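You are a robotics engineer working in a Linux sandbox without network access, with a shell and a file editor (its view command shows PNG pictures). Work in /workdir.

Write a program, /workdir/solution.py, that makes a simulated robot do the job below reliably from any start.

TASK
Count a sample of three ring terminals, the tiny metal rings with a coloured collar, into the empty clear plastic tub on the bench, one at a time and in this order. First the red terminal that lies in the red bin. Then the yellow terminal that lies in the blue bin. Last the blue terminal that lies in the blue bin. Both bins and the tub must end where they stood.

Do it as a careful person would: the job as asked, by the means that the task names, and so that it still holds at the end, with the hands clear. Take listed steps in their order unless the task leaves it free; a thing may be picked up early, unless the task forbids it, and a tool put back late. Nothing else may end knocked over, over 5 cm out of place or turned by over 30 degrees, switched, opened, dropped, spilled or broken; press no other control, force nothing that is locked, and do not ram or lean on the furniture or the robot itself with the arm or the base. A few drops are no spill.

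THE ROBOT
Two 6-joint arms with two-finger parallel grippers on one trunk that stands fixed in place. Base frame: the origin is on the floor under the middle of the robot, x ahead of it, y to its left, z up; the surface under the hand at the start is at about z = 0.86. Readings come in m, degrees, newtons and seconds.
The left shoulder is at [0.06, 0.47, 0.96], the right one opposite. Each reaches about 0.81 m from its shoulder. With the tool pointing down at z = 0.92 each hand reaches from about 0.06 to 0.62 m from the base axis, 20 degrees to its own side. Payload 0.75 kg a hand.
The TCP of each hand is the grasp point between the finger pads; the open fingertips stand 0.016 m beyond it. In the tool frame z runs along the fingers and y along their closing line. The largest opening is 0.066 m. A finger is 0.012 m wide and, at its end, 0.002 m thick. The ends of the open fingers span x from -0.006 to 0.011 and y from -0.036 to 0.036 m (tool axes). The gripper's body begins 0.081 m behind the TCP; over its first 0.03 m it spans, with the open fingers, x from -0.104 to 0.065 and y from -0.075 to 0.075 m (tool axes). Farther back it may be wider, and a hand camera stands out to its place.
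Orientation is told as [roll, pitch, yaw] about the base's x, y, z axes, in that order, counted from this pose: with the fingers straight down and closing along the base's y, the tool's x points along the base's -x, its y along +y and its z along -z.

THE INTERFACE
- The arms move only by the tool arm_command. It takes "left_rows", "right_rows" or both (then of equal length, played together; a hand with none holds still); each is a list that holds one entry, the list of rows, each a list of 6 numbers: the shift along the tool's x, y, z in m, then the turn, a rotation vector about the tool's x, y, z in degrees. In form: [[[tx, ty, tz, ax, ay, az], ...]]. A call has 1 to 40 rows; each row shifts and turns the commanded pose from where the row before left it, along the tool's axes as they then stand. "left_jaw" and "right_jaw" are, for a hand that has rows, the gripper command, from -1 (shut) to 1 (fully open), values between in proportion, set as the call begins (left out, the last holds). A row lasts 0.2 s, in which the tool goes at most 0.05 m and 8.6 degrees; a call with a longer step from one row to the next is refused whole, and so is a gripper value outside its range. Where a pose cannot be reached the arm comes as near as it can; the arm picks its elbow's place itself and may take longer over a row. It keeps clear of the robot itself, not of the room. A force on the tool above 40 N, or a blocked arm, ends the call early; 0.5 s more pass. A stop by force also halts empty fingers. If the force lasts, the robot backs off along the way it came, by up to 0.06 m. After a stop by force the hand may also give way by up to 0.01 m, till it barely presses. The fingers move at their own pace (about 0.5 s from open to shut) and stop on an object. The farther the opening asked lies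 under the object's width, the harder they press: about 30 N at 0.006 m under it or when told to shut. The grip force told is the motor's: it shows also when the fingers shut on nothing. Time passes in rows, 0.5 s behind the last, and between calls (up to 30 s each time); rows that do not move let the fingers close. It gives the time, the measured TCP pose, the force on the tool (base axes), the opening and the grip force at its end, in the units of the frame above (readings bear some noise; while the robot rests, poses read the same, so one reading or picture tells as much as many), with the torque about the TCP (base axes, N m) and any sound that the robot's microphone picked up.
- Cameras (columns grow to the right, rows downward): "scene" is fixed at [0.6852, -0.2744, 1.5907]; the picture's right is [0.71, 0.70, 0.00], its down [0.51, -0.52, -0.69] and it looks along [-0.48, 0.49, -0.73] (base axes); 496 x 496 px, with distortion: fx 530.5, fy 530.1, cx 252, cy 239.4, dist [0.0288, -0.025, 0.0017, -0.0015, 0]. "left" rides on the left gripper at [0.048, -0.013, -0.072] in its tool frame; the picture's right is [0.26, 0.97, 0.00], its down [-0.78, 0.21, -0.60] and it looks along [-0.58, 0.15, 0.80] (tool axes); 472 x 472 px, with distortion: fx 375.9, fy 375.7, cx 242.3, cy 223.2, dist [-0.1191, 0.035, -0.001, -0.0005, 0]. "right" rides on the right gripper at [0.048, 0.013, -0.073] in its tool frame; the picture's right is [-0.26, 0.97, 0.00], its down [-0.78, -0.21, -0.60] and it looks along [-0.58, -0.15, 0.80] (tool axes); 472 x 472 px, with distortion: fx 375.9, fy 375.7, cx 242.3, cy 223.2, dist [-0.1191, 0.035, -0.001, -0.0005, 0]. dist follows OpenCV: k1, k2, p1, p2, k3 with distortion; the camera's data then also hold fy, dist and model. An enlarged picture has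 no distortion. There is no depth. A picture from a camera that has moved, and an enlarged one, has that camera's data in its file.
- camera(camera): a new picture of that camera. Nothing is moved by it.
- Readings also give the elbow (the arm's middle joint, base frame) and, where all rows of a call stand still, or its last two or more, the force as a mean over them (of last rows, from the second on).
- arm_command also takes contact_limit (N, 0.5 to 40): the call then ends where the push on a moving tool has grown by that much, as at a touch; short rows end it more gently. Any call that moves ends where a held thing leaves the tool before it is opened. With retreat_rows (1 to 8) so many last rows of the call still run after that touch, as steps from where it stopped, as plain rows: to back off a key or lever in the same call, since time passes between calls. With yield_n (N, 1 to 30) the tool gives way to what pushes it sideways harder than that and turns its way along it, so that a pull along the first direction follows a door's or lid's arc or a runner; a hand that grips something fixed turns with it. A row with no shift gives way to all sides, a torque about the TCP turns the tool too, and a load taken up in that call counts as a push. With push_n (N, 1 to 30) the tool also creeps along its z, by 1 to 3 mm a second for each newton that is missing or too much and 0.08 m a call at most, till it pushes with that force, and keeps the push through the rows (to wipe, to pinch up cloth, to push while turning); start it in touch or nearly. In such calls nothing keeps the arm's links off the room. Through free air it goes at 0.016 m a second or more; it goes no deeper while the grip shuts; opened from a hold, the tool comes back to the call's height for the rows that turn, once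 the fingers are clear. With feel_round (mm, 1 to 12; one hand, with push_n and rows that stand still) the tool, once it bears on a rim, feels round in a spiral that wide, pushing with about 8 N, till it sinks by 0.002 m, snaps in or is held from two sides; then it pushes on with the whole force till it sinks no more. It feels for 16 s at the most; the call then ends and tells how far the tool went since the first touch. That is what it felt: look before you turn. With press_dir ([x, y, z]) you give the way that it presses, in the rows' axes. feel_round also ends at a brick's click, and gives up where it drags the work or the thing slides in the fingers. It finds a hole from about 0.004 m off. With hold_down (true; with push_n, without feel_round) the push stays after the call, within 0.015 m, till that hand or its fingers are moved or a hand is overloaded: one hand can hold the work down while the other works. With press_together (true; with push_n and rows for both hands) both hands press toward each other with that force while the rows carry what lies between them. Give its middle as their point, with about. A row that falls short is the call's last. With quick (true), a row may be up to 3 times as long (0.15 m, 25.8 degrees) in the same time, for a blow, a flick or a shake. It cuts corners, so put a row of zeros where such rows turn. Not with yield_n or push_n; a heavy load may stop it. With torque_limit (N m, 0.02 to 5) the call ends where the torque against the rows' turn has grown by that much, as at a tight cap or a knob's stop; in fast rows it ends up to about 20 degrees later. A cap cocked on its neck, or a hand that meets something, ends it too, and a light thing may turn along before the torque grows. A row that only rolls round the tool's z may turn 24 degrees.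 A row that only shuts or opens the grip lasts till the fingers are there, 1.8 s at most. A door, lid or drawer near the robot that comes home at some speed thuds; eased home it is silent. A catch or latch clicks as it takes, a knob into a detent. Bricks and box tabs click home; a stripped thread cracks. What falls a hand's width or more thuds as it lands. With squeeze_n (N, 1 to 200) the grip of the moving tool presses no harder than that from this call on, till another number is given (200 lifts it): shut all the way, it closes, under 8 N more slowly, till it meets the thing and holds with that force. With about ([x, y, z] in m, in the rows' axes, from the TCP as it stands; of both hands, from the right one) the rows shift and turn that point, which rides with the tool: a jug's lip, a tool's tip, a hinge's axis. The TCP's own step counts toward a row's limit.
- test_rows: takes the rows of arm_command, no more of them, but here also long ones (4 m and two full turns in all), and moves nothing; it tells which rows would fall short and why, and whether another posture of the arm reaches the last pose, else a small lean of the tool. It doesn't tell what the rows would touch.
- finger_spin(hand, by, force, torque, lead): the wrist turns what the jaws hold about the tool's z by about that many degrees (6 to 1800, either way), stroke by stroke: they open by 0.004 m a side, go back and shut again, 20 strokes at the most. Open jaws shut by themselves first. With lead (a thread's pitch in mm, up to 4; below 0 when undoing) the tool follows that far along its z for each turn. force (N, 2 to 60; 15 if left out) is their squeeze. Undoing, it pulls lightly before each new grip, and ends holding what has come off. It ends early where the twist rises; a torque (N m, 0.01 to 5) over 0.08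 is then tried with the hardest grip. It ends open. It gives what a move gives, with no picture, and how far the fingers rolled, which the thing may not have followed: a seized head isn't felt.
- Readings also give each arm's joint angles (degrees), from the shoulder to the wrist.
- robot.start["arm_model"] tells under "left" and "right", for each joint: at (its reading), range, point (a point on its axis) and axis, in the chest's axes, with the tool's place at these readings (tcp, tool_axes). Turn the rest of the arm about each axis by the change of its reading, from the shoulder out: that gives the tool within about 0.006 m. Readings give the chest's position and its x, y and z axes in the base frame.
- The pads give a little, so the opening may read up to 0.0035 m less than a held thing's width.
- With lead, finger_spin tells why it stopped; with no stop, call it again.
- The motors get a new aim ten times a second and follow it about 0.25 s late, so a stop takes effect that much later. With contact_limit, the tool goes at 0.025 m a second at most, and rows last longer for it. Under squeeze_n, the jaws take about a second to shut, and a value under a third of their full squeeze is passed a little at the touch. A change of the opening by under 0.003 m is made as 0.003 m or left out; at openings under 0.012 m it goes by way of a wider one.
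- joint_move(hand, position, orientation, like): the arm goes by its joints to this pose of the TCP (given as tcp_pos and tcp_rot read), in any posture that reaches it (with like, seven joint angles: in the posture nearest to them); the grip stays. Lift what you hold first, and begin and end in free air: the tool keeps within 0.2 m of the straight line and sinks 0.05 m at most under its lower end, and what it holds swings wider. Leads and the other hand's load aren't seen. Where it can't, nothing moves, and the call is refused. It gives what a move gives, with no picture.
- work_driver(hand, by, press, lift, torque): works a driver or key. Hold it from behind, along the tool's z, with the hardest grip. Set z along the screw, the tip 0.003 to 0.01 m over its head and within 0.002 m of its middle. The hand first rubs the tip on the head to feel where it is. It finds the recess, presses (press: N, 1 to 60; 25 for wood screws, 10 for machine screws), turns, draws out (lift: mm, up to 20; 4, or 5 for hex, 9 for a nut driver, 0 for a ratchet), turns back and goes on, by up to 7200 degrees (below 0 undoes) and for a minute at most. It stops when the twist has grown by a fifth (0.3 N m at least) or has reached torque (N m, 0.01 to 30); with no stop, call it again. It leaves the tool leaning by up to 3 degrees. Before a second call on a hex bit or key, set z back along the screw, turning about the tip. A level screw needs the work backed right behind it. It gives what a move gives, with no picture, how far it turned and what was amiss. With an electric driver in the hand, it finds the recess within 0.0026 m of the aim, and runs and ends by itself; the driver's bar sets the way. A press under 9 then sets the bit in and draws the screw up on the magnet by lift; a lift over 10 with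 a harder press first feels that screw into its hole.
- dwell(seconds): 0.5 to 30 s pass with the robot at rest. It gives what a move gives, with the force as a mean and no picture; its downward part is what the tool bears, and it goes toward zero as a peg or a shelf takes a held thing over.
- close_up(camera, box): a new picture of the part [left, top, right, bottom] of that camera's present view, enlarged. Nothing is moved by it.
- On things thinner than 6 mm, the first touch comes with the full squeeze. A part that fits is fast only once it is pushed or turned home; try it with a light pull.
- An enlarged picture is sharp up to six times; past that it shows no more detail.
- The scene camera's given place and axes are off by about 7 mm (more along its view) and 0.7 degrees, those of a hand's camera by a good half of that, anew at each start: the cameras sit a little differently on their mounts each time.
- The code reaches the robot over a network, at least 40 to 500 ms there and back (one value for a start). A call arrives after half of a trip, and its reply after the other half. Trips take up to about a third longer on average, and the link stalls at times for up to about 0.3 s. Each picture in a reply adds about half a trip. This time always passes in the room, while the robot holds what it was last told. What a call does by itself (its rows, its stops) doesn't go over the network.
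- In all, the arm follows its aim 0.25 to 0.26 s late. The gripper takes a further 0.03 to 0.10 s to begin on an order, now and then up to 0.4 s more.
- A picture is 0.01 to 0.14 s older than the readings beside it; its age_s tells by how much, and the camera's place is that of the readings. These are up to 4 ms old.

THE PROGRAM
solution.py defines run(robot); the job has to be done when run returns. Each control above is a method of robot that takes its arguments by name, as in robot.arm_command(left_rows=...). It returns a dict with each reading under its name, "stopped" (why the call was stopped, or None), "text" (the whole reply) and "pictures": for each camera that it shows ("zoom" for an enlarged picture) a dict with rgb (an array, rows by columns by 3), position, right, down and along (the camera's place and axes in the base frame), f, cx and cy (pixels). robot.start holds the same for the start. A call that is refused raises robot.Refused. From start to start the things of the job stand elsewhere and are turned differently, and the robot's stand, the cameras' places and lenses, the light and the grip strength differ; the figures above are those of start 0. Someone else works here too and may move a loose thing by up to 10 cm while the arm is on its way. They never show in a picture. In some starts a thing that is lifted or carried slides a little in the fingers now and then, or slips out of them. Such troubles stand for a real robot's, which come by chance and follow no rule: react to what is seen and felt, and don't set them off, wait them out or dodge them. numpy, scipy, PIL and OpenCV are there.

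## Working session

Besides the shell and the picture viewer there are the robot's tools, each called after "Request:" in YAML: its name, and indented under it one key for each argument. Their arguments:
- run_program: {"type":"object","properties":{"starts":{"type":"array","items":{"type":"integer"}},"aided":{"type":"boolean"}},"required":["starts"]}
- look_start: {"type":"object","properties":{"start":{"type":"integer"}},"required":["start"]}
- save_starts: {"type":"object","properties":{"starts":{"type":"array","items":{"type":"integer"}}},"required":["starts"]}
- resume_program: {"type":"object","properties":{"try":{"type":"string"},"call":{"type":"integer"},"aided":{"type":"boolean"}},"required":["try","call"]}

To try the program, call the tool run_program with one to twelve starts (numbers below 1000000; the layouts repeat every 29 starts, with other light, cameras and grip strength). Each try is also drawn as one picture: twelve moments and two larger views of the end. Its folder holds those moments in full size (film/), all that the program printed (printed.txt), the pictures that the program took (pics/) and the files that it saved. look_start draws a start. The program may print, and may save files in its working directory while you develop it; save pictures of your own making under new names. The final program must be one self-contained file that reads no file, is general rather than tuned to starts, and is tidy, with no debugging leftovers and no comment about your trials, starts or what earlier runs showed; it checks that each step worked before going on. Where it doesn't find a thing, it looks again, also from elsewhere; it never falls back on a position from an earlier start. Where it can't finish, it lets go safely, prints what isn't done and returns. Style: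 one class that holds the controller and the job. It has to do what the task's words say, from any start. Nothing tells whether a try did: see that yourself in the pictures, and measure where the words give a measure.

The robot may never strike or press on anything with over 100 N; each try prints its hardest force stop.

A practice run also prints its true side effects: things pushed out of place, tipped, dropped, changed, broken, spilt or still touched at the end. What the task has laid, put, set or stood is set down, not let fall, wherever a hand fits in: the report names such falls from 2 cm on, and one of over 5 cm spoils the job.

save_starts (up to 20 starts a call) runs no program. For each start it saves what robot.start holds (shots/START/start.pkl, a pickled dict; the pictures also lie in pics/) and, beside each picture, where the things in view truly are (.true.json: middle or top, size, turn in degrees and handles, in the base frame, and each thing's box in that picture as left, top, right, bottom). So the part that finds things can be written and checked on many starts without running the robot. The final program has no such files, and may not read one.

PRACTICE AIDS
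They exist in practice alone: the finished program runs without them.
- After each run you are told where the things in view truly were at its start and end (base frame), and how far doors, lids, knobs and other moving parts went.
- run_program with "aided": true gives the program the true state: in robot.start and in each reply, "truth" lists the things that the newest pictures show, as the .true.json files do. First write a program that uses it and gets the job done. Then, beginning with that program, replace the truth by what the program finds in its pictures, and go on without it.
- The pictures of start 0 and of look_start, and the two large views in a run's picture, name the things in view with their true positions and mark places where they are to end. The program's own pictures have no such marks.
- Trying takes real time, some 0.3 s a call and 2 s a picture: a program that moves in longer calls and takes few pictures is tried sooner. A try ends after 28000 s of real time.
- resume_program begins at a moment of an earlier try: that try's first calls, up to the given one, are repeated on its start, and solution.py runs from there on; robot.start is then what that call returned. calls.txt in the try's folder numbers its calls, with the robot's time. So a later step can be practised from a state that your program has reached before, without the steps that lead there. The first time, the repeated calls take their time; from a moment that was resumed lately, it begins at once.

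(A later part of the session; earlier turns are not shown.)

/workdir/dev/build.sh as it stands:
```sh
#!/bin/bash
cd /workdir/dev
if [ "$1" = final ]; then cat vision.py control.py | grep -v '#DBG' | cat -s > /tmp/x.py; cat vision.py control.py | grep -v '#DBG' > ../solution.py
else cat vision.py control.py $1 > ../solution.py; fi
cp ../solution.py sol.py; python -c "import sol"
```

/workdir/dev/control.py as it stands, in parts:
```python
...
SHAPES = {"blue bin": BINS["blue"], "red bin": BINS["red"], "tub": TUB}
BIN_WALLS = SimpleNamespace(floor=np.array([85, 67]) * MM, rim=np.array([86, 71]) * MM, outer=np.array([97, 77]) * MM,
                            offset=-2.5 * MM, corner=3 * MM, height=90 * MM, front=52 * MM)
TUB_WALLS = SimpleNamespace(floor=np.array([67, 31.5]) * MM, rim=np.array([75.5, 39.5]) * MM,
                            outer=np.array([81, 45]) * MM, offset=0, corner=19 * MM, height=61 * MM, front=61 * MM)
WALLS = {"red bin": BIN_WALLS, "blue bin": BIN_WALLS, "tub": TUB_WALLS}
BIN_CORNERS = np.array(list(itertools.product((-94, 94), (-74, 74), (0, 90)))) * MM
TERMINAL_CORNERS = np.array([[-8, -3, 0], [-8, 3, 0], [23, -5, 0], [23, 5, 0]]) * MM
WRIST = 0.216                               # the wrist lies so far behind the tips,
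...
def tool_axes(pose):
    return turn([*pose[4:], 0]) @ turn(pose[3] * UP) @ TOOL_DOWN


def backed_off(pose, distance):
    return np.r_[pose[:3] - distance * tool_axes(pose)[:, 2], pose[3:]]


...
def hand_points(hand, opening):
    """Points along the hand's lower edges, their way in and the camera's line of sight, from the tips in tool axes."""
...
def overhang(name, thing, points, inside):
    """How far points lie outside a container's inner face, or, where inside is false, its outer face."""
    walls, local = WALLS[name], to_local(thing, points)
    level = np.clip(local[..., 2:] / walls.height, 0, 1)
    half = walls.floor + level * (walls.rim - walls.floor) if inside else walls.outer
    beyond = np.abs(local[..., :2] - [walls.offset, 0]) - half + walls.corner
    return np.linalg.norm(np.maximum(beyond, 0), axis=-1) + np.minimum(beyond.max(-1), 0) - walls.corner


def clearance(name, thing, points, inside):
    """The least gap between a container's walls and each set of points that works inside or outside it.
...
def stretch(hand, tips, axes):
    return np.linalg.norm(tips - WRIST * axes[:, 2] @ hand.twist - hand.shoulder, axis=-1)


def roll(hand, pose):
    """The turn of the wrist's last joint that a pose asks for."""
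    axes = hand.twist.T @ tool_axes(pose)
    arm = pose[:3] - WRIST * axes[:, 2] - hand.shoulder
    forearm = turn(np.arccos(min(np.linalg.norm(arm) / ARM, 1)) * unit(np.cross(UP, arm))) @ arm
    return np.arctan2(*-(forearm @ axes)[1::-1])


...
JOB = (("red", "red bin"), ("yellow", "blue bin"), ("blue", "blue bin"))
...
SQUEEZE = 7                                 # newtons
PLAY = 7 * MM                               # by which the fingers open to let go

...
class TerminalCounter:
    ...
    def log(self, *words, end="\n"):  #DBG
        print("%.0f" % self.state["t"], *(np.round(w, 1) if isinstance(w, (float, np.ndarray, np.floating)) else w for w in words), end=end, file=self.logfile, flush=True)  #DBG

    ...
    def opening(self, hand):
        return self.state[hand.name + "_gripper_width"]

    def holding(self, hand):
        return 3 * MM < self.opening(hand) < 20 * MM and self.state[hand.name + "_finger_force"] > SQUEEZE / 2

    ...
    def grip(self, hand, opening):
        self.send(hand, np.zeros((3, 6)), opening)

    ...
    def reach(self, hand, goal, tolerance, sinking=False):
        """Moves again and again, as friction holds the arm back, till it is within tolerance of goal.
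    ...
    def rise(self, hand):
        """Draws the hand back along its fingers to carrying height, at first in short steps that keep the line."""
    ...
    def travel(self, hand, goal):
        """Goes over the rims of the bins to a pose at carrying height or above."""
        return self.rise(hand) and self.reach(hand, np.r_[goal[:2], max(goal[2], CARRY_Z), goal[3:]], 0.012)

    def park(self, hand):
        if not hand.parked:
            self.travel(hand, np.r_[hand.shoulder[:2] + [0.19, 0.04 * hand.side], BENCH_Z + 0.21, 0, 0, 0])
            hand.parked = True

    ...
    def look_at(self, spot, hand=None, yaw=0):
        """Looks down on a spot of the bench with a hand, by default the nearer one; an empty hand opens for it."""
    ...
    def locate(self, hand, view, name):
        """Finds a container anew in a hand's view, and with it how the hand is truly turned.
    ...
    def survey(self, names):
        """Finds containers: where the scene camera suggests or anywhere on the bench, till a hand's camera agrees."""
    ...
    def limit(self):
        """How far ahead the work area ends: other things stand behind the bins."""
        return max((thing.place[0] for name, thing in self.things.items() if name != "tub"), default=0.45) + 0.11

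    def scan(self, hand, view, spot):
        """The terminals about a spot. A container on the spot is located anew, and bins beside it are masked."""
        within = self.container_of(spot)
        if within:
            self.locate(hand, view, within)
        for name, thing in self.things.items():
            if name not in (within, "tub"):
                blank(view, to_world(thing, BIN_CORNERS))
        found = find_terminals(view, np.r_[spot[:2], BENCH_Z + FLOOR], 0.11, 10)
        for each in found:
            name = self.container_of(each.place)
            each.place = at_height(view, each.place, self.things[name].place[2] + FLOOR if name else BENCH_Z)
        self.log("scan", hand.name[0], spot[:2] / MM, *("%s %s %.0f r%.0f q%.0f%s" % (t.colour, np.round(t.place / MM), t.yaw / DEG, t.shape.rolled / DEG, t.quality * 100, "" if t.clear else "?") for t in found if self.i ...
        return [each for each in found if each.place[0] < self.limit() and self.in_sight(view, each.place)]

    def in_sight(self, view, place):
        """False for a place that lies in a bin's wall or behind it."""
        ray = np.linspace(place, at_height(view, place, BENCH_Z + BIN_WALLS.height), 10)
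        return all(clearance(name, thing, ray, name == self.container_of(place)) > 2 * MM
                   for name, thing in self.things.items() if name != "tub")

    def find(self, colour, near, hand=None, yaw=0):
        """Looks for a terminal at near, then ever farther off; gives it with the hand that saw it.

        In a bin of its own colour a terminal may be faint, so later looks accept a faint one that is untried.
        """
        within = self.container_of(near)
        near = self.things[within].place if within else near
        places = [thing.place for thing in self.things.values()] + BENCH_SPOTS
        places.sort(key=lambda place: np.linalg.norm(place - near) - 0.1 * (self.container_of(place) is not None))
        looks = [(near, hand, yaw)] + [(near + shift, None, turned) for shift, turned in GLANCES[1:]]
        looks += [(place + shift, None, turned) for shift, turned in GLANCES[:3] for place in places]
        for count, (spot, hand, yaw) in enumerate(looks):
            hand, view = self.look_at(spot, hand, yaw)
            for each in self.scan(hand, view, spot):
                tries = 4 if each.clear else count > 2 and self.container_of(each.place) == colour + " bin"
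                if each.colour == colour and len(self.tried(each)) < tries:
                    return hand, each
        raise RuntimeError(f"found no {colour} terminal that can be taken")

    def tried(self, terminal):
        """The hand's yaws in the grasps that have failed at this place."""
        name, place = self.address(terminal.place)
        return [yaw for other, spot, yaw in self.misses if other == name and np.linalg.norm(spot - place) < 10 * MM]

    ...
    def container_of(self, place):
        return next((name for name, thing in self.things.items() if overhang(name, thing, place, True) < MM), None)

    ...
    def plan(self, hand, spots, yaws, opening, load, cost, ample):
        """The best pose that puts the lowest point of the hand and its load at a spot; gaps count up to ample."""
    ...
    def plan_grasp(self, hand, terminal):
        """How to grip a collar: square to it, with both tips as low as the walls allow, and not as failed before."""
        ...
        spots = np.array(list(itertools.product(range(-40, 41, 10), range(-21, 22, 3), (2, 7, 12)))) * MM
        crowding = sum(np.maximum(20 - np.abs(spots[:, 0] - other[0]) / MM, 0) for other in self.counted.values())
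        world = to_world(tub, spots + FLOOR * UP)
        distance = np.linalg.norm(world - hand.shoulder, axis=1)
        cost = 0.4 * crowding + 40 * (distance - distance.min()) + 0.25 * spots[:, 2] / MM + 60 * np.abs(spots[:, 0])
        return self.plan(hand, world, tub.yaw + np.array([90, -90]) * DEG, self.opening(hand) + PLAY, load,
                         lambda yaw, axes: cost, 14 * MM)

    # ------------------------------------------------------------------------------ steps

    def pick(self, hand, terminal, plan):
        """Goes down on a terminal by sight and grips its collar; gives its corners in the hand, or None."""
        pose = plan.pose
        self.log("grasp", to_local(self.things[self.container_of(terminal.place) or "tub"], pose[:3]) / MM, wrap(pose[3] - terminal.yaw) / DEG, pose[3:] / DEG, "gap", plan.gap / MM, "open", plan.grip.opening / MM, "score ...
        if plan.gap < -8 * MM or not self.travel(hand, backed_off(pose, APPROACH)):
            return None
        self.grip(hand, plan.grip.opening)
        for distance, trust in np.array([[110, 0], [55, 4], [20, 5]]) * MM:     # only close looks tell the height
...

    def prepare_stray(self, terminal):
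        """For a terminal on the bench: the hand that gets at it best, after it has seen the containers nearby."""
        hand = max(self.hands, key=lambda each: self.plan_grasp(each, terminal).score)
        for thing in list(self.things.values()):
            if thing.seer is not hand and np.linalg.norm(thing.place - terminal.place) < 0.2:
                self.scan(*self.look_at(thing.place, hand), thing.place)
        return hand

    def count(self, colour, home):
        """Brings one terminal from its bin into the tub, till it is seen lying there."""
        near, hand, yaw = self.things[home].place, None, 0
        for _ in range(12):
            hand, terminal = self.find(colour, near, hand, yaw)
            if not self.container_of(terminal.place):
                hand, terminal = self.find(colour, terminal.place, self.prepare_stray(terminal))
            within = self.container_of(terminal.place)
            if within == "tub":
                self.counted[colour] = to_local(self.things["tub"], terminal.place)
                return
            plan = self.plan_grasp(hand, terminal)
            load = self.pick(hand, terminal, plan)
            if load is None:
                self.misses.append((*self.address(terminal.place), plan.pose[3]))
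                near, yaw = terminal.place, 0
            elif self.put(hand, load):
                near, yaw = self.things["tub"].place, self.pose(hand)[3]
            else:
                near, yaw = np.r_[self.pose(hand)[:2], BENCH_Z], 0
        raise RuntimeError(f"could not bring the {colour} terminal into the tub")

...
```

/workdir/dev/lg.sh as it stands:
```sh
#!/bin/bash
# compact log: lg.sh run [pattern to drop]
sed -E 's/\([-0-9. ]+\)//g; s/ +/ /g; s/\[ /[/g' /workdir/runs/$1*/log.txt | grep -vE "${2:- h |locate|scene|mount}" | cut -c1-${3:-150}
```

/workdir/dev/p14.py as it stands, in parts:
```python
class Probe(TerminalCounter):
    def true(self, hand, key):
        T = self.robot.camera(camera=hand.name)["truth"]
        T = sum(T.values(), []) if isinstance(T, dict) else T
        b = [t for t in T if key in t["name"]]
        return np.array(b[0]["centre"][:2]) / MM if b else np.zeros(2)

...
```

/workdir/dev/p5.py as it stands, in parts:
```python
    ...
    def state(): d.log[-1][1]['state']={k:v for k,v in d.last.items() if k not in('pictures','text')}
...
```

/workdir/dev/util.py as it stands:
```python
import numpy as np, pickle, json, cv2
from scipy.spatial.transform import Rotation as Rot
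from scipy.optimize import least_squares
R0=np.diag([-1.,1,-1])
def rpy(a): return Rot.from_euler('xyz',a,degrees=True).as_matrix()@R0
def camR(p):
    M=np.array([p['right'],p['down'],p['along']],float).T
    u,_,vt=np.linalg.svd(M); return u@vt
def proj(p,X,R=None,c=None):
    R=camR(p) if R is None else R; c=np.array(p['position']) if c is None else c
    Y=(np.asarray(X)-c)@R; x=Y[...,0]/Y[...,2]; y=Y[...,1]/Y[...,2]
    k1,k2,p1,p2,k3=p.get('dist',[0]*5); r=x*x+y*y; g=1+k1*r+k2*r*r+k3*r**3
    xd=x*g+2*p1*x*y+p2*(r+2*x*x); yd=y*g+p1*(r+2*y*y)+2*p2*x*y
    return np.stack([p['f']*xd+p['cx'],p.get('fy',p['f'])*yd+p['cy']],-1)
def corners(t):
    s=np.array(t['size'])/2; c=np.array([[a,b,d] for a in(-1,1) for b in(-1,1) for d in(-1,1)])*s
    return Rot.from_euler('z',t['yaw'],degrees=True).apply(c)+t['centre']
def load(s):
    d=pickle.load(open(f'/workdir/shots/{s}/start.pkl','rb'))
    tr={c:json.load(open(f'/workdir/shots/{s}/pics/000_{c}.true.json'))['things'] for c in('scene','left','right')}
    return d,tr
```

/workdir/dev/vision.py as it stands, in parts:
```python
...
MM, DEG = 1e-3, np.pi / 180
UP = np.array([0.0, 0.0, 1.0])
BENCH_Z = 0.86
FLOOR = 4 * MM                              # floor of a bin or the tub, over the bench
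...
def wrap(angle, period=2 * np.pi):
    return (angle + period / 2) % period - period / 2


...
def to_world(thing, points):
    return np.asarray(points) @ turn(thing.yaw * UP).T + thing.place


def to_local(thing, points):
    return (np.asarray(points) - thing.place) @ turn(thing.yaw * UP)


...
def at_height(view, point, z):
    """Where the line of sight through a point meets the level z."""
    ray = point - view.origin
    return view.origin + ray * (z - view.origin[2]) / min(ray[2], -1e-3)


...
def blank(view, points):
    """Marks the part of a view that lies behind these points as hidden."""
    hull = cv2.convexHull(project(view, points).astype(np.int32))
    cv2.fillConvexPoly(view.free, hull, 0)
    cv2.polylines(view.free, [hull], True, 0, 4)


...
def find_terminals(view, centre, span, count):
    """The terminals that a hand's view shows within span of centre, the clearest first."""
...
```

```bash
cd /workdir; sed -n 262,290p dev/control.py; dev/lg.sh 036_start96 ' h |mount' 220; ls runs/036_start96; cat runs/036_start96/printed.txt; cat dev/dv.py
```

```text
            self.grip(hand, FULL_OPENING)
        return hand, self.look(hand)

    def locate(self, hand, view, name):
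        """Finds a container anew in a hand's view, and with it how the hand is truly turned.

        The faint tub tells little about that, so there the twist that a bin has shown counts for more.
        """
        known = self.things[name]
        doubt = 0.6 * DEG if name == "tub" and hand.gauged else 3 * DEG
        fits = detect(view, SHAPES[name], np.r_[known.place[:2], BENCH_Z], 0.11, 6, 3 * MM, doubt)
        if not fits or fits[0].score < 10:
            self.log("not located", name, [round(f.score) for f in fits])  #DBG
            return False
        found = fits[0]
        drift = wrap(found.yaw - known.yaw, np.pi)
        moved = abs(drift) > 10 * DEG or np.linalg.norm(found.place - known.place) > 0.04
        swing = turn((0 if moved else -drift) * UP)
        hand.twist, hand.gauged = swing @ turn(found.tilt) @ hand.twist, True
        tilt_view(view, swing @ turn(found.tilt))
        self.things[name] = SimpleNamespace(place=view.pivot + swing @ (found.place - view.pivot),
                                            yaw=known.yaw + (drift if moved else 0), seer=hand)
        self.log("locate", name, hand.name[0], self.things[name].place / MM, "moved", (self.things[name].place - known.place) / MM, "drift", drift / DEG, "twist", Rotation.from_matrix(hand.twist).as_rotvec(degrees=True), "s", round(found.score), found.seen)  #DBG
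        return True

    def survey(self, names):
        """Finds containers: where the scene camera suggests or anywhere on the bench, till a hand's camera agrees."""
        for hand in self.hands:
            self.park(hand)
9 scene blue bin [340. -164.5 860. ] 0.2 [31, 31, 31, 30, 5]
14 locate blue bin r [323.6 -177. 858.5] moved [-16.4 -12.5 -1.5] drift -2.7 twist [2.4 0.4 2.7] s 27 50
14 scene red bin [339.2 271.2 860. ] 0.4 [29, 29, 28, 28]
22 locate red bin l [316.6 278.5 860.4] moved [-22.5 7.2 0.4] drift -4.0 twist [-1.7 3.6 4. ] s 30 50
22 scene tub [300.5 17.6 860. ] 97.7 [18, 4, 3, 2, 1, 0]
27 locate tub l [284.8 15.9 857.6] moved [-15.7 -1.7 -2.4] drift 1.6 twist [-1.7 2.7 2.4] s 36 83
31 locate red bin l [323.9 276.3 859.9] moved [7.2 -2.2 -0.5] drift -0.9 twist [-2.6 2.4 3.3] s 36 58
31 scan l [316.6 278.5] red [316. 276. 864.] 3 r0 q71
31 grasp [-5.6 -0.1 4. ] 0.0 [2.9 0. 0. ] gap 12.5 open 18.0 score 9.6
65 at [-1.1 0.3 -0.8] [-0.1 -0.2 0. ]67 grip 6.1
82 locate tub l [285.4 15.1 857.5] moved [0.7 -0.8 -0.1] drift 0.5 twist [-2.1 2.3 2.7] s 36 71
82 release [-0. 3.7 7.1] [7.7 -0.8 2.9] gap 12.7
101 at [-0.4 -1.1 -0.2] [-0.2 0.3 -0. ]
117 locate tub l [283.8 16.9 857.6] moved [-1.7 1.8 0.1] drift 0.5 twist [-1.8 2.6 2.2] s 36 82
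117 scan l [285.4 15.1] red [282. 16. 862.] 9 r0 q44
131 locate blue bin r [321.1 -177.1 860.6] moved [-2.6 -0.1 2.1] drift 0.1 twist [2.2 0.7 2.6] s 30 54
131 scan r [323.6 -177. ] yellow [313. -198. 865.] -1 r0 q63 blue [313. -157. 865.] -1 r0 q57
131 grasp [-5.7 -20.5 4. ] 0.0 [-1.1 0. 0. ] gap 12.5 open 18.0 score 9.5
164 at [-0.7 -1. -1.7] [0. -0.3 0.4]166 grip 6.1
180 locate tub r [285.4 10.1 856.6] moved [1.6 -6.9 -1. ] drift -1.3 twist [2.6 0.3 3.9] s 34 70
180 release [-20. 3.7 6.9] [7.7 -0.8 2.9] gap 12.6
197 at [0.5 1.2 0.2] [-0.1 -0. 0.1]
213 locate tub r [284.5 9.7 856.9] moved [-0.8 -0.4 0.3] drift 0.0 twist [2.6 0.4 3.9] s 33 82
213 scan r [285.4 10.1] red [283. 9. 861.] 9 r0 q50 yellow [285. -9. 861.] 6 r0 q44
220 locate blue bin r [321.5 -177.3 860.5] moved [0.4 -0.2 -0.2] drift 1.2 twist [2.2 0.4 2.8] s 32 56
220 scan r [321.1 -177.1] blue [314. -159. 864.] 2 r0 q54
220 grasp [-5.4 18.7 4. ] 0.0 [2.4 0. 0. ] gap 12.5 open 18.0 score 9.5
253 at [-1.3 -2.6 -1.4] [-0.4 -0.6 0.3]256 grip 6.1
269 STOP [-0.1 0.4 -0.1] [268.3 -20.4 1010.2] stopped in row 7 (right hand): the held thing left the tool; the commanded pose is now the 
273 locate tub r [284.7 9.3 857. ] moved [0.2 -0.4 0.1] drift -1.1 twist [2.5 0.2 3.9] s 33 82
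273 scan r [284.5 9.7] red [283. 8. 861.] 9 r0 q53 yellow [286. -10. 861.] 7 r0 q45
284 scan r [239.5 -30.3] red [279. 9. 861.] 9 r0 q68 yellow [282. -9. 861.] 7 r0 q61
299 scan l [239.5 49.7] red [280. 13. 861.] 9 r0 q69 yellow [282. -5. 861.] 6 r0 q67
307 scan l [314.5 34.7] red [280. 15. 861.] 9 r0 q63 yellow [282. -3. 861.] 6 r0 q58
322 locate tub r [283.1 10.1 855.3] moved [-1.7 0.9 -1.7] drift -0.4 twist [3. 0.3 4.3] s 31 67
322 scan r [314.5 -15.3] red [281. 9. 859.] 10 r0 q47 yellow [283. -9. 859.] 7 r0 q41
337 locate tub l [283.8 15.2 857.8] moved [0.7 5.1 2.5] drift -0.1 twist [-1.9 2.5 2.3] s 29 76
337 scan l [274.5 9.7] red [283. 14. 862.] 9 r0 q54 yellow [285. -3. 862.] 6 r0 q44 blue [269. -60. 860.] -35 r0 q30
356 locate blue bin l [336.8 -163.3 861.1] moved [15.4 14. 0.7] drift -1.0 twist [-0.4 0.7 3.3] s 27 63
356 scan l [321.5 -177.3]
365 scan l [268.8 -59.6] yellow [292. 3. 862.] 7 r0 q52 red [289. 21. 862.] 11 r0 q46 blue [275. -53. 862.] -22 r0 q35
calls.txt
dump.pkl
film
film.png
log.txt
pics
printed.txt
solution.py
truths.pkl
The red, the yellow and the blue terminal are in the tub.
import sys,pickle
from sol import *
np.set_printoptions(precision=1,suppress=True,linewidth=200)
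def loaddump(run):
    out=[]
    for t,h,v,pose,things in pickle.load(open(f'/workdir/runs/{run}/dump.pkl','rb')):
        v=SimpleNamespace(**v); v.raw=v.rgb; v.rgb=cv2.GaussianBlur(v.rgb.astype(np.float32),(0,0),0.7); v.free=v.free.astype(np.float32)
        out.append(SimpleNamespace(t=t,h=h,v=v,pose=pose,things={k:SimpleNamespace(**x) for k,x in things.items()}))
    return out
def draw(v,shape,place,yaw,tilt=(0,0,0),col=(0,255,0),img=None,sc=1):
    if img is None: img=cv2.resize(v.raw,None,fx=sc,fy=sc,interpolation=cv2.INTER_CUBIC)
    o=shape.outline((v.origin-place)@turn(yaw*UP))@turn(yaw*UP).T+place
    for a,b in project(v,(o-v.pivot)@turn(tilt)+v.pivot):
        f=lambda p:tuple(int(round(x*16)) for x in (p+.5)*sc-.5)
        cv2.line(img,f(a),f(a+(b-a)*.6),col,1,cv2.LINE_AA,4)
    return img
def save(ims,cols=4,n='/workdir/m.png'):
    h=max(i.shape[0] for i in ims); w=max(i.shape[1] for i in ims)
    ims=[cv2.copyMakeBorder(i,0,h-i.shape[0],0,w-i.shape[1],0) for i in ims]
    while len(ims)%cols: ims.append(ims[0]*0)
    cv2.imwrite(n,np.vstack([np.hstack(ims[i:i+cols]) for i in range(0,len(ims),cols)])[...,::-1])
if __name__=='__main__':
    ims=[]
    for a in sys.argv[1:]:
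        run,ts=a.split(':'); L=loaddump(run)
        for t in ts.split(','):
            d=min(L,key=lambda d:abs(d.t-float(t))); img=d.v.raw.copy()
            if 'tub' in d.things and np.linalg.norm((d.things['tub'].place-d.pose[:3])[:2])<0.15: draw(d.v,TUB,d.things['tub'].place,d.things['tub'].yaw,img=img)
            cv2.putText(img,'%s %.0f'%(run,d.t),(5,465),0,0.5,(255,255,0)); ims.append(img)
    save(ims)
```

```bash
cd /workdir/dev; python dv.py 036_start96:273,284,299,307,322,337,356,365
```

```text
(no output)
```

View /workdir/m.png

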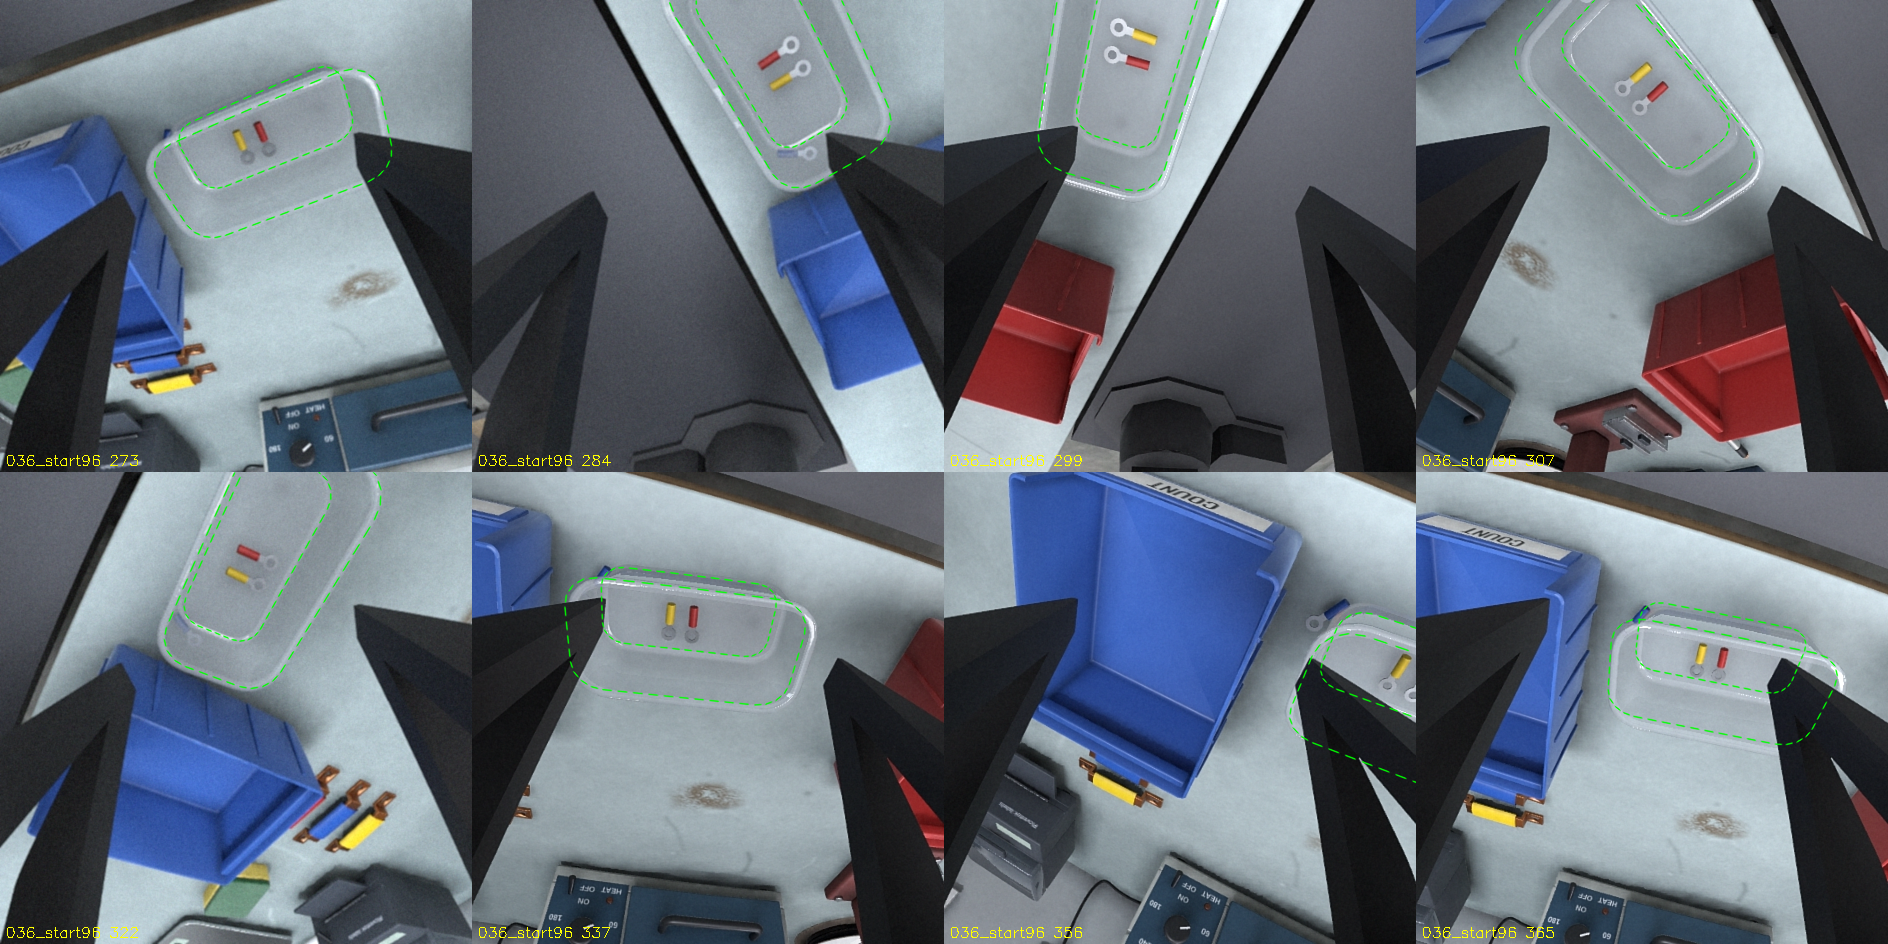

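```bash
cd /workdir; for d in runs/0[12][0-9]_* runs/03*; do if [ -f $d/log.txt ] && grep -q "held thing" $d/log.txt && ! grep -q "^def run" <(grep -c "^def run" $d/solution.py | grep -v '^1$' | sed 's/.*/def run/'); then echo $d $(grep "held thing" $d/log.txt | sed -E 's/ +/ /g; s/stopped.*//; s/STOP \[[^]]*\]//' | tr '\n' ';'); fi; done; echo; for d in runs/0[12][0-9]_* runs/03*; do [ -f $d/log.txt ] && [ $(grep -c "^def run" $d/solution.py) = 1 ] && echo $d; done | wc -l; cat dev/p10.py; cat dev/t_map.py
```

```text
runs/021_start3 197 STOP ;199 STOP ;
runs/021_start4 546 STOP ;
runs/023_start4 255 [318.3 51.9 951.1] ;
runs/023_start8 222 [ 320.7 -95.7 1006.2] ;
runs/036_start93 166 [371.4 34.1 880.2] ;225 [ 395.4 -124.2 1007.9] ;
runs/036_start96 269 [ 268.3 -20.4 1010.2] ;

23


class Probe(TerminalCounter):
    MODE = "bin"

    def truth(self, place):
        T = self.robot.camera(camera="scene")["truth"]
        return sum(T.values(), []) if isinstance(T, dict) else T

    def put(self, hand, load):
        self.left -= 1
        if self.left < 0:
            return super().put(hand, load)
        rng, thing = self.rng, self.things[self.home]
        if self.MODE == "bin":
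            while True:
                p = rng.uniform(-1, 1, 2) * [75, 57]
                if abs(p[0]) > 60 or abs(p[1]) > 42: break
            spot = to_world(thing, np.r_[p, 0] * MM)
        else:
            while True:
                name = rng.choice([self.home, "tub", "tub"]); thing = self.things[name]
                spot = to_world(thing, np.r_[rng.uniform(-0.13, 0.13, 2), 0])
                d = [overhang(n, t, spot, False) for n, t in self.things.items()]
                if 0.008 < min(d) < 0.025 and -0.08 < spot[0] - self.things[self.home].place[0] < 0.09 and -0.17 < spot[1] * hand.side < 0.3 and np.linalg.norm((spot - hand.shoulder)[:2]) < 0.57 and (spot[1] - self.things[self.home].place[1]) * hand.side < 0: break
        yaw = np.arctan2(*(spot - hand.shoulder)[1::-1]) + rng.uniform(-100, 100) * DEG
        self.log("DROP", spot / MM)
        self.travel(hand, np.r_[spot[:2], CARRY_Z, yaw, 0, 0])
        if self.MODE != "bin": self.reach(hand, np.r_[spot[:2], BENCH_Z + 0.095, yaw, 0, 0], 0.005)
        else: self.reach(hand, np.r_[spot[:2], BENCH_Z + 0.105, yaw, 0, 0], 0.005)
        self.grip(hand, self.opening(hand) + PLAY)
        self.misses = []
        return False

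    def count(self, colour, home):
        self.home, self.left, self.rng = home, 6, np.random.default_rng(int(abs(self.state["left_tcp_pos"][0]) * 1e6) + len(colour))
        self.log("COLOUR", colour)
        try:
            super().count(colour, home)
        except RuntimeError as e:
            self.log("FAILED", str(e))


def run(robot):
    Probe(robot).run()
import sys,time
from sol import *
from util import load
d,tr=load(4)
def setup(bx=0.37,by=-0.17):
    c=TerminalCounter(SimpleNamespace(start=d))
    c.things={'blue bin':SimpleNamespace(place=np.array([bx,by,.86]),yaw=0,seer=None),'red bin':SimpleNamespace(place=np.array([bx,by+.44,.86]),yaw=0,seer=None),'tub':SimpleNamespace(place=np.array([bx-.05,by+.22,.86]),yaw=0,seer=None)}
    return c
def fits(b,t,m=0.5*MM):
    p=to_local(b,to_world(t,np.array([[-8,-3,0],[-8,3,0],[25,0,0],[19,6,0],[19,-6,0],[23,4,0],[23,-4,0]])*MM))
    return np.all(np.abs(p[:,0])<87*MM-m) and np.all(np.abs(p[:,1])<67.5*MM-m)
if __name__=='__main__':
  c=setup(); b=c.things['blue bin']; h=c.hands[1]
  for yaw in map(float,sys.argv[1:]):
    print('yaw',yaw); t0=time.time(); n=0
    for y in (-60,-56,-50,-40,0,50,58):
        o='%4d'%y
        for x in(-77,-70,-60,-45,0,40,58):
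            t=SimpleNamespace(place=b.place+np.array([x,y,4])*MM,yaw=yaw*DEG,shape=TERMINALS[0])
            if not fits(b,t): o+=' |'+' '*21; continue
            p=c.plan_grasp(h,t); n+=1; ax=tool_axes(p.pose)
            o+=' |%s%2.0f y%4.0f L%2.0f r%2.0f g%3.0f'%('LA'[int(p.grip.turns[0]==0)],p.grip.opening/MM,wrap(p.pose[3]-t.yaw)/DEG,np.linalg.norm(p.pose[4:])/DEG,np.arcsin(abs(ax[2,1]))/DEG,p.gap/MM)
        print(o,flush=True)
    print('s/plan',(time.time()-t0)/n)
```

```bash
cd /workdir/dev; cp control.py control_036.py; cp vision.py vision_036.py
python - <<'E'
import re
s=open('control.py').read()
def rep(a,b,n=1):
    global s
    assert s.count(a)==n,(s.count(a),a)
    s=s.replace(a,b)
rep('''BIN_WALLS = SimpleNamespace(floor=np.array([85, 67]) * MM, rim=np.array([86, 71]) * MM, outer=np.array([97, 77]) * MM,
                            offset=-2.5 * MM, corner=3 * MM, height=90 * MM, front=52 * MM)
TUB_WALLS = SimpleNamespace(floor=np.array([67, 31.5]) * MM, rim=np.array([75.5, 39.5]) * MM,
                            outer=np.array([81, 45]) * MM, offset=0, corner=19 * MM, height=61 * MM, front=61 * MM)
''','''# Half length and half width of the inner and the outer face, at the foot and at the rim.
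BIN_WALLS = SimpleNamespace(inner=np.array([[85, 67], [86, 71]]) * MM, outer=np.array([[93, 72], [97, 77]]) * MM,
                            offset=-2.5 * MM, corner=3 * MM, height=90 * MM, front=52 * MM)
TUB_WALLS = SimpleNamespace(inner=np.array([[67, 32], [76, 40]]) * MM, outer=np.array([[69, 34], [81, 45]]) * MM,
                            offset=0, corner=19 * MM, height=61 * MM, front=61 * MM)
''')
rep('''    level = np.clip(local[..., 2:] / walls.height, 0, 1)
    half = walls.floor + level * (walls.rim - walls.floor) if inside else walls.outer
''','''    foot, rim = walls.inner if inside else walls.outer
    half = foot + np.clip(local[..., 2:] / walls.height, 0, 1) * (rim - foot)
''')
rep('''        self.misses = []  ''','''        self.aside = np.zeros(3)            # how far the tub has been slid to make room
        self.misses = []  ''')
rep('''    def locate(self, hand, view, name):
        """Finds a container anew in a hand's view, and with it how the hand is truly turned.
''','''    def locate(self, hand, view, name, span=0.11):
        """Finds a container anew in a hand's view, and with it how the hand is truly turned.
''')
rep("np.r_[known.place[:2], BENCH_Z], 0.11, 6, 3 * MM, doubt)","np.r_[known.place[:2], BENCH_Z], span, 6, 3 * MM, doubt)")
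a=s.index("    def scan(self"); b=s.index("    def in_sight")
s=s[:a]+'''    def scan(self, hand, view, spot):
        """The terminals about a spot. Containers at or near it are located anew, and bins beside it are masked."""
        within, located = self.container_of(spot), set()
        distances = {name: overhang(name, thing, spot, False) for name, thing in self.things.items()}
        for name in [within] if within else sorted(distances, key=distances.get, reverse=True):
            if distances[name] < 0.06 and self.locate(hand, view, name, 0.11 if within else 0.025):
                located.add(name)
        for name, thing in self.things.items():
            if name not in (within, "tub"):
                blank(view, to_world(thing, BIN_CORNERS))
        found = []
        for each in find_terminals(view, np.r_[spot[:2], BENCH_Z + FLOOR], 0.11, 10):
            middle = at_height(view, to_world(each, [9 * MM, 0, 0]), self.things["tub"].place[2] + FLOOR)
            each.within = self.container_of(middle)
            each.place = at_height(view, each.place, self.things[each.within].place[2] + FLOOR if each.within else BENCH_Z)
            # The tub hides nothing, so near its wall only the tub's place in this very view tells inside from outside.
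            sure = abs(overhang("tub", self.things["tub"], middle, True)) > (2 if "tub" in located else 15) * MM
            each.note = "%.0f%s%s" % (overhang("tub", self.things["tub"], middle, True) / MM, "" if sure else " UNSURE", "" if self.in_sight(view, each.place) else " HID")  #DBG
            if not sure: self.log("unsure", each.colour, each.place / MM, each.note)  #DBG
            if sure and each.place[0] < self.limit() and self.in_sight(view, each.place):
                found.append(each)
        self.log("scan", hand.name[0], spot[:2] / MM, *("%s %s %.0f r%.0f q%.0f%s o%s" % (t.colour, np.round(t.place / MM), t.yaw / DEG, t.shape.rolled / DEG, t.quality * 100, "" if t.clear else "?", t.note) for t in found))  #DBG
        return found

'''+s[b:]
rep('''count > 2 and self.container_of(each.place) == colour + " bin"''','''count > 2 and each.within == colour + " bin"''')
rep('''    # ------------------------------------------------------------------------------ steps
''','''    def plan_room(self, terminal):
        """The shift of the tub, within the lane between the bins, that best frees a terminal beside it."""
        def merit(shift):
            rim = to_world(tub, TUB_RIM) + shift
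            room = overhang("tub", tub, to_world(terminal, TERMINAL_CORNERS) - np.linspace(0, shift, 6)[:, None], False)
            gap = min(overhang(name, thing, rim, False).min() for name, thing in self.things.items() if name != "tub")
            if room.min() < min(room[0].min(), 10 * MM) or rim[:, 0].min() < front or rim[:, 0].max() > self.limit():
                return -np.inf
            return min(room[-1].min(), 0.08) - 0.4 * np.linalg.norm(shift) + 2 * min(gap - 0.04, 0)

        tub = self.things["tub"]
        front = min(to_world(thing, TUB_RIM)[:, 0].min() for thing in self.things.values())
        return max((np.array([x, y, 0]) * MM for x in range(-40, 101, 20) for y in range(-80, 81, 20)), key=merit)

    def plan_hold(self, hand, shift):
        """The pose, astride the middle of a wall, in which a hand best slides the tub by shift; with its cost."""
        def cost(pose):
            points = pose[:3] + [[0 * shift], [shift]] + hand_points(hand, ASTRIDE) @ tool_axes(pose).T
            gap = min(clearance(name, thing, points, False).min() for name, thing in self.things.items() if name != "tub")
            return (stretch(hand, pose[:3] + [0 * shift, shift], tool_axes(pose)).max()
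                    + 0.01 * roll(hand, pose) ** 2 - 10 * min(gap - 15 * MM, 0))

        tub = self.things["tub"]
        poses = [np.r_[to_world(tub, TUB_RIM[3 * k] - 10 * MM * UP), tub.yaw + (k + side) * np.pi / 2, 0, 0]
                 for k in range(4) for side in (1, -1)]
        return min((SimpleNamespace(pose=pose, cost=cost(pose)) for pose in poses), key=lambda plan: plan.cost)

    # ------------------------------------------------------------------------------ steps
''')
rep('''TERMINAL_CORNERS =''','''TUB_RIM = np.array([[78, 0, 61], [78, 25, 61], [60, 42, 61], [0, 42, 61], [-60, 42, 61], [-78, 25, 61], [-78, 0, 61],
                    [-78, -25, 61], [-60, -42, 61], [0, -42, 61], [60, -42, 61], [78, -25, 61]]) * MM
TERMINAL_CORNERS =''')
rep('''PLAY = 7 * MM  ''','''ASTRIDE = 28 * MM                           # the opening that goes over the tub's wall
PLAY = 7 * MM  ''')
a=s.index("    def prepare_stray"); b=s.index("    def count(self")
s=s[:a]+'''    def slide_tub(self, shift):
        """Takes the tub by its rim and slides it along the bench."""
        hand = min(self.hands, key=lambda each: self.plan_hold(each, shift).cost)
        self.locate(*self.look_at(self.things["tub"].place, hand, self.plan_hold(hand, shift).pose[3]), "tub")
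        pose = self.plan_hold(hand, shift).pose
        self.log("SLIDE", hand.name, shift / MM, "at", to_local(self.things["tub"], pose[:3]) / MM, pose[3] / DEG, "cost", self.plan_hold(hand, shift).cost / MM)  #DBG
        if not self.travel(hand, pose):
            return
        self.grip(hand, ASTRIDE)
        if not all(self.reach(hand, backed_off(pose, distance), 3 * MM, sinking=True) for distance in (0.025, 0)):
            return
        self.grip(hand, 0)
        self.log("  pinch", self.opening(hand) / MM, self.state[hand.name + "_finger_force"], (self.pose(hand) - pose)[:3] / MM, wrap(self.pose(hand) - pose)[3:] / DEG)  #DBG
        hand.source = self.pose(hand)
        if self.holding(hand):
            self.reach(hand, hand.source + np.r_[shift, 0, 0, 0], 3 * MM)
            gone = (self.pose(hand) - hand.source)[:3] * [1, 1, 0]
            self.log("  slid", (self.pose(hand) - hand.source)[:3] / MM, wrap(self.pose(hand) - hand.source)[3:] / DEG, self.opening(hand) / MM)  #DBG
            self.aside, self.things["tub"].place = self.aside + gone, self.things["tub"].place + gone
        self.grip(hand, ASTRIDE)

    def prepare_stray(self, terminal):
        """For a terminal on the bench: makes room if need be, and gives the hand that gets at it best."""
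        if self.tried(terminal) or max(self.plan_grasp(hand, terminal).score for hand in self.hands) < 0:
            shift = self.plan_room(terminal)
            if shift.any():
                self.slide_tub(shift)
        return max(self.hands, key=lambda hand: self.plan_grasp(hand, terminal).score)

'''+s[b:]
rep('''            if not self.container_of(terminal.place):
                hand, terminal = self.find(colour, terminal.place, self.prepare_stray(terminal))
            within = self.container_of(terminal.place)
            if within == "tub":
''','''            if not terminal.within:
                hand, terminal = self.find(colour, terminal.place, self.prepare_stray(terminal))
            if terminal.within == "tub":
''')
open('control.py','w').write(s)
E
cat > p18.py <<'E'


class Probe(TerminalCounter):
    def tub(self):
        T = self.robot.camera(camera="scene")["truth"]
        T = sum(T.values(), []) if isinstance(T, dict) else T
        for t in T:
            if "tub" in str(t.get("name", t)): self.log("TRUTH", t); return

    def run(self):
        self.survey(SHAPES)
        self.count(*JOB[0])
        self.tub()
        for shift in ([60, 20, 0], [20, -50, 0]):
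            self.slide_tub(np.array(shift) * MM); self.robot.camera(camera="scene"); self.rise(self.hands[0]); self.rise(self.hands[1]); self.tub()
            self.slide_tub(-self.aside); self.rise(self.hands[0]); self.rise(self.hands[1]); self.tub()
        for hand in self.hands: self.park(hand)
        import pickle; pickle.dump(self.dump, open("dump.pkl", "wb"))


def run(robot):
    Probe(robot).run()
E
./build.sh p18.py; python - <<'E'
import json,glob
for s in range(20):
    f=glob.glob(f'/workdir/shots/{s}/pics/*scene.true.json')
    if not f: continue
    T=json.load(open(f[0])); T=T if isinstance(T,list) else T.get('things',T)
    if s==0: print(T[0] if isinstance(T,list) else list(T.items())[0])
    print(s,[(t['name'][:9],[round(x*1000) for x in t.get('middle',t.get('top'))[:2]],t.get('turn')) for t in T if 'tub' in t['name'] or t['name'].endswith('bin')])
E
```

```text
{'name': 'ring terminal', 'centre': [0.37, 0.32, 0.867], 'size': [0.012, 0.033, 0.007], 'yaw': -90.0, 'tilt': 0, 'foot_top_z': [0.864, 0.871], 'box': [357, 253, 373, 266]}Traceback (most recent call last):
  File "<stdin>", line 7, in <module>
TypeError: 'NoneType' object is not subscriptable
```

```bash
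cd /workdir/dev; python - <<'E'
import json,glob
for s in range(20):
    f=glob.glob(f'/workdir/shots/{s}/pics/*scene.true.json')
    if not f: continue
    T=json.load(open(f[0])); T=T if isinstance(T,list) else T.get('things',T)
    print(s,[(t['name'][:12],[round(x*1000) for x in t['centre'][:2]],t.get('yaw')) for t in T if 'tub' in t['name'] or 'bin' in t['name']])
E
```

```text
0 [('weighing tub', [303, 108], -7.0), ('blue COUNT b', [370, -120], -90.0), ('red REJECTS ', [370, 320], -90.0)]
1 [('weighing tub', [287, -13], 13.0), ('blue COUNT b', [320, -170], -90.0), ('red REJECTS ', [320, 270], -90.0)]
2 [('weighing tub', [331, 0], -90.0), ('blue COUNT b', [370, -170], -90.0), ('red REJECTS ', [370, 270], -90.0)]
3 [('weighing tub', [279, 16], -103.0), ('blue COUNT b', [320, -220], -90.0), ('red REJECTS ', [320, 220], -90.0)]
4 [('weighing tub', [319, 40], -98.0), ('blue COUNT b', [370, -220], -90.0), ('red REJECTS ', [370, 220], -90.0)]
5 [('weighing tub', [259, 47], -19.0), ('red REJECTS ', [320, 220], -90.0), ('blue COUNT b', [320, -220], -90.0)]
6 [('weighing tub', [397, 39], 18.0), ('blue COUNT b', [420, -220], -90.0), ('red REJECTS ', [420, 220], -90.0)]
7 [('weighing tub', [322, -8], -12.0), ('blue COUNT b', [370, -170], -90.0), ('red REJECTS ', [370, 270], -90.0)]
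8 [('weighing tub', [293, 43], 75.0), ('blue COUNT b', [370, -220], -90.0), ('red REJECTS ', [370, 220], -90.0)]
9 [('weighing tub', [281, 14], 97.0), ('blue COUNT b', [320, -170], -90.0), ('red REJECTS ', [320, 270], -90.0)]
10 [('weighing tub', [307, 7], 102.0), ('blue COUNT b', [370, -170], -90.0), ('red REJECTS ', [370, 270], -90.0)]
11 [('weighing tub', [327, 33], -152.0), ('blue COUNT b', [370, -220], -90.0), ('red REJECTS ', [370, 220], -90.0)]
12 [('weighing tub', [356, 57], -144.0), ('blue COUNT b', [420, -120], -90.0), ('red REJECTS ', [420, 320], -90.0)]
13 [('weighing tub', [306, 85], -52.0), ('blue COUNT b', [370, -120], -90.0), ('red REJECTS ', [370, 320], -90.0)]
14 [('weighing tub', [315, 42], -23.0), ('blue COUNT b', [370, -120], -90.0), ('red REJECTS ', [370, 320], -90.0)]
15 [('weighing tub', [280, 148], -168.0), ('blue COUNT b', [320, -120], -90.0), ('red REJECTS ', [320, 320], -90.0)]
16 [('weighing tub', [372, 68], 174.0), ('red REJECTS ', [420, 270], -90.0), ('blue COUNT b', [420, -170], -90.0)]
17 [('weighing tub', [348, -11], -86.0), ('blue COUNT b', [370, -220], -90.0), ('red REJECTS ', [370, 220], -90.0)]
18 [('weighing tub', [360, 28], -107.0), ('blue COUNT b', [420, -170], -90.0), ('red REJECTS ', [420, 270], -90.0)]
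19 [('weighing tub', [333, 36], -128.0), ('blue COUNT b', [370, -170], -90.0), ('red REJECTS ', [370, 270], -90.0)]
```

Request:
run_program:
  starts: [96,3]
  aided: true

```text
start 96: the program ran to its end; ended at 515 s after 232 calls; force stops 0; side effects: none; picture: runs/037_start96/film.png
truly, at the start (base frame, m): ring terminal middle [0.321, 0.27, 0.867], turned -90.0 degrees; weighing tub middle [0.281, 0.014, 0.89], turned 97.0 degrees; ring terminal middle [0.32, -0.19, 0.867], turned -90.0 degrees; ring terminal middle [0.32, -0.15, 0.867], turned -90.0 degrees; blue COUNT bin middle [0.32, -0.17, 0.905], turned -90.0 degrees; red REJECTS bin middle [0.32, 0.27, 0.905], turned -90.0 degrees; sleeved busbar middle [0.485, -0.185, 0.869], turned -92.0 degrees; sleeved busbar middle [0.537, -0.185, 0.869], turned -92.0 degrees; press lever middle [0.568, 0.344, 1.14], turned to -0.0 degrees (shut 0.0, open 70.0); test splice middle [0.477, 0.35, 0.868], turned -89.0 degrees; sleeved busbar middle [0.589, -0.185, 0.869], turned -87.0 degrees; press ram middle [0.565, 0.38, 1.015], slid to -0.0 (shut 0.0, open 0.038); sponge middle [0.51, -0.36, 0.876]; oven temperature dial middle [0.675, -0.035, 0.96], turned to 0.0 degrees (shut 0.0, open 240.0)
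truly, at the end (base frame, m): ring terminal middle [0.293, 0.008, 0.867], turned -168.0 degrees; weighing tub middle [0.294, 0.009, 0.89], turned 104.0 degrees; ring terminal middle [0.326, -0.216, 0.867], turned -89.0 degrees; ring terminal middle [0.325, -0.176, 0.867], turned -89.0 degrees; test splice middle [0.477, 0.5, 0.868], turned -94.0 degrees; red REJECTS bin middle [0.319, 0.271, 0.905], turned -90.0 degrees; digital scale tare button middle [0.514, -0.605, 0.879], slid to -0.0 (shut 0.0, open 0.002); press ram middle [0.565, 0.38, 1.015], slid to -0.0 (shut 0.0, open 0.038); test splice middle [0.477, 0.35, 0.868], turned -89.0 degrees; press lever middle [0.568, 0.344, 1.14], turned to -0.0 degrees (shut 0.0, open 70.0); sponge middle [0.51, -0.36, 0.876]; blue COUNT bin middle [0.325, -0.198, 0.905], turned -88.0 degrees; rubber stamp middle [0.52, -0.72, 0.899], turned -85.0 degrees; digital scale middle [0.6, -0.55, 0.869], turned -90.0 degrees
truly, parts that move: press lever turns from 0 (shut) to 70 (open) degrees: -0 at the start, -0 to -0 on the way, -0 at the end; press ram slides from 0 (shut) to 38 (open) mm: -0 at the start, -0 to -0 on the way, -0 at the end; oven temperature dial turns from 0 (shut) to 240 (open) degrees: 0 at the start, 0 to 0 on the way, 0 at the end; counter reset button slides from 0 (shut) to 3 (open) mm: -0 at the start, -0 to -0 on the way, -0 at the end; oven tray slides from 0 (shut) to 165 (open) mm: 0 at the start, 0 to 0 on the way, 0 at the end; oven switch turns from -25 (shut) to 25 (open) degrees: -25 at the start, -25 to -25 on the way, -25 at the end; digital scale tare button slides from 0 (shut) to 2 (open) mm: -0 at the start, -0 to -0 on the way, -0 at the end

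start 3: the program ran to its end; ended at 217 s after 136 calls; force stops 0; side effects: none; picture: runs/037_start3/film.png
truly, at the start (base frame, m): ring terminal middle [0.321, 0.22, 0.867], turned -90.0 degrees; weighing tub middle [0.279, 0.016, 0.89], turned -103.0 degrees; ring terminal middle [0.32, -0.24, 0.867], turned -90.0 degrees; ring terminal middle [0.32, -0.2, 0.867], turned -90.0 degrees; blue COUNT bin middle [0.32, -0.22, 0.905], turned -90.0 degrees; red REJECTS bin middle [0.32, 0.22, 0.905], turned -90.0 degrees; sleeved busbar middle [0.485, -0.235, 0.869], turned -92.0 degrees; press lever middle [0.568, 0.294, 1.14], turned to -0.0 degrees (shut 0.0, open 70.0); sleeved busbar middle [0.537, -0.235, 0.869], turned -92.0 degrees; test splice middle [0.477, 0.3, 0.868], turned -89.0 degrees; press ram middle [0.565, 0.33, 1.015], slid to -0.0 (shut 0.0, open 0.038); sleeved busbar middle [0.589, -0.235, 0.869], turned -87.0 degrees; oven temperature dial middle [0.675, -0.085, 0.96], turned to 0.0 degrees (shut 0.0, open 240.0)
truly, at the end (base frame, m): ring terminal middle [0.293, 0.01, 0.867], turned -100.0 degrees; weighing tub middle [0.285, 0.015, 0.89], turned -103.0 degrees; ring terminal middle [0.32, -0.24, 0.867], turned -90.0 degrees; ring terminal middle [0.32, -0.2, 0.867], turned -90.0 degrees; sponge middle [0.51, -0.41, 0.876]; red REJECTS bin middle [0.319, 0.22, 0.905], turned -90.0 degrees; blue COUNT bin middle [0.32, -0.22, 0.905], turned -90.0 degrees; digital scale tare button middle [0.514, -0.655, 0.879], slid to -0.0 (shut 0.0, open 0.002); test splice middle [0.477, 0.3, 0.868], turned -89.0 degrees; digital scale middle [0.6, -0.6, 0.869], turned -90.0 degrees; sleeved busbar middle [0.485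, -0.235, 0.869], turned -92.0 degrees; rubber stamp middle [0.52, -0.77, 0.899], turned -85.0 degrees
truly, parts that move: press lever turns from 0 (shut) to 70 (open) degrees: -0 at the start, -0 to -0 on the way, -0 at the end; press ram slides from 0 (shut) to 38 (open) mm: -0 at the start, -0 to -0 on the way, -0 at the end; oven temperature dial turns from 0 (shut) to 240 (open) degrees: 0 at the start, 0 to 0 on the way, 0 at the end; digital scale tare button slides from 0 (shut) to 2 (open) mm: -0 at the start, -0 to -0 on the way, -0 at the end; counter reset button slides from 0 (shut) to 3 (open) mm: -0 at the start, -0 to -0 on the way, -0 at the end; oven tray slides from 0 (shut) to 165 (open) mm: 0 at the start, 0 to 0 on the way, 0 at the end; oven switch turns from -25 (shut) to 25 (open) degrees: -25 at the start, -25 to -25 on the way, -25 at the end
```

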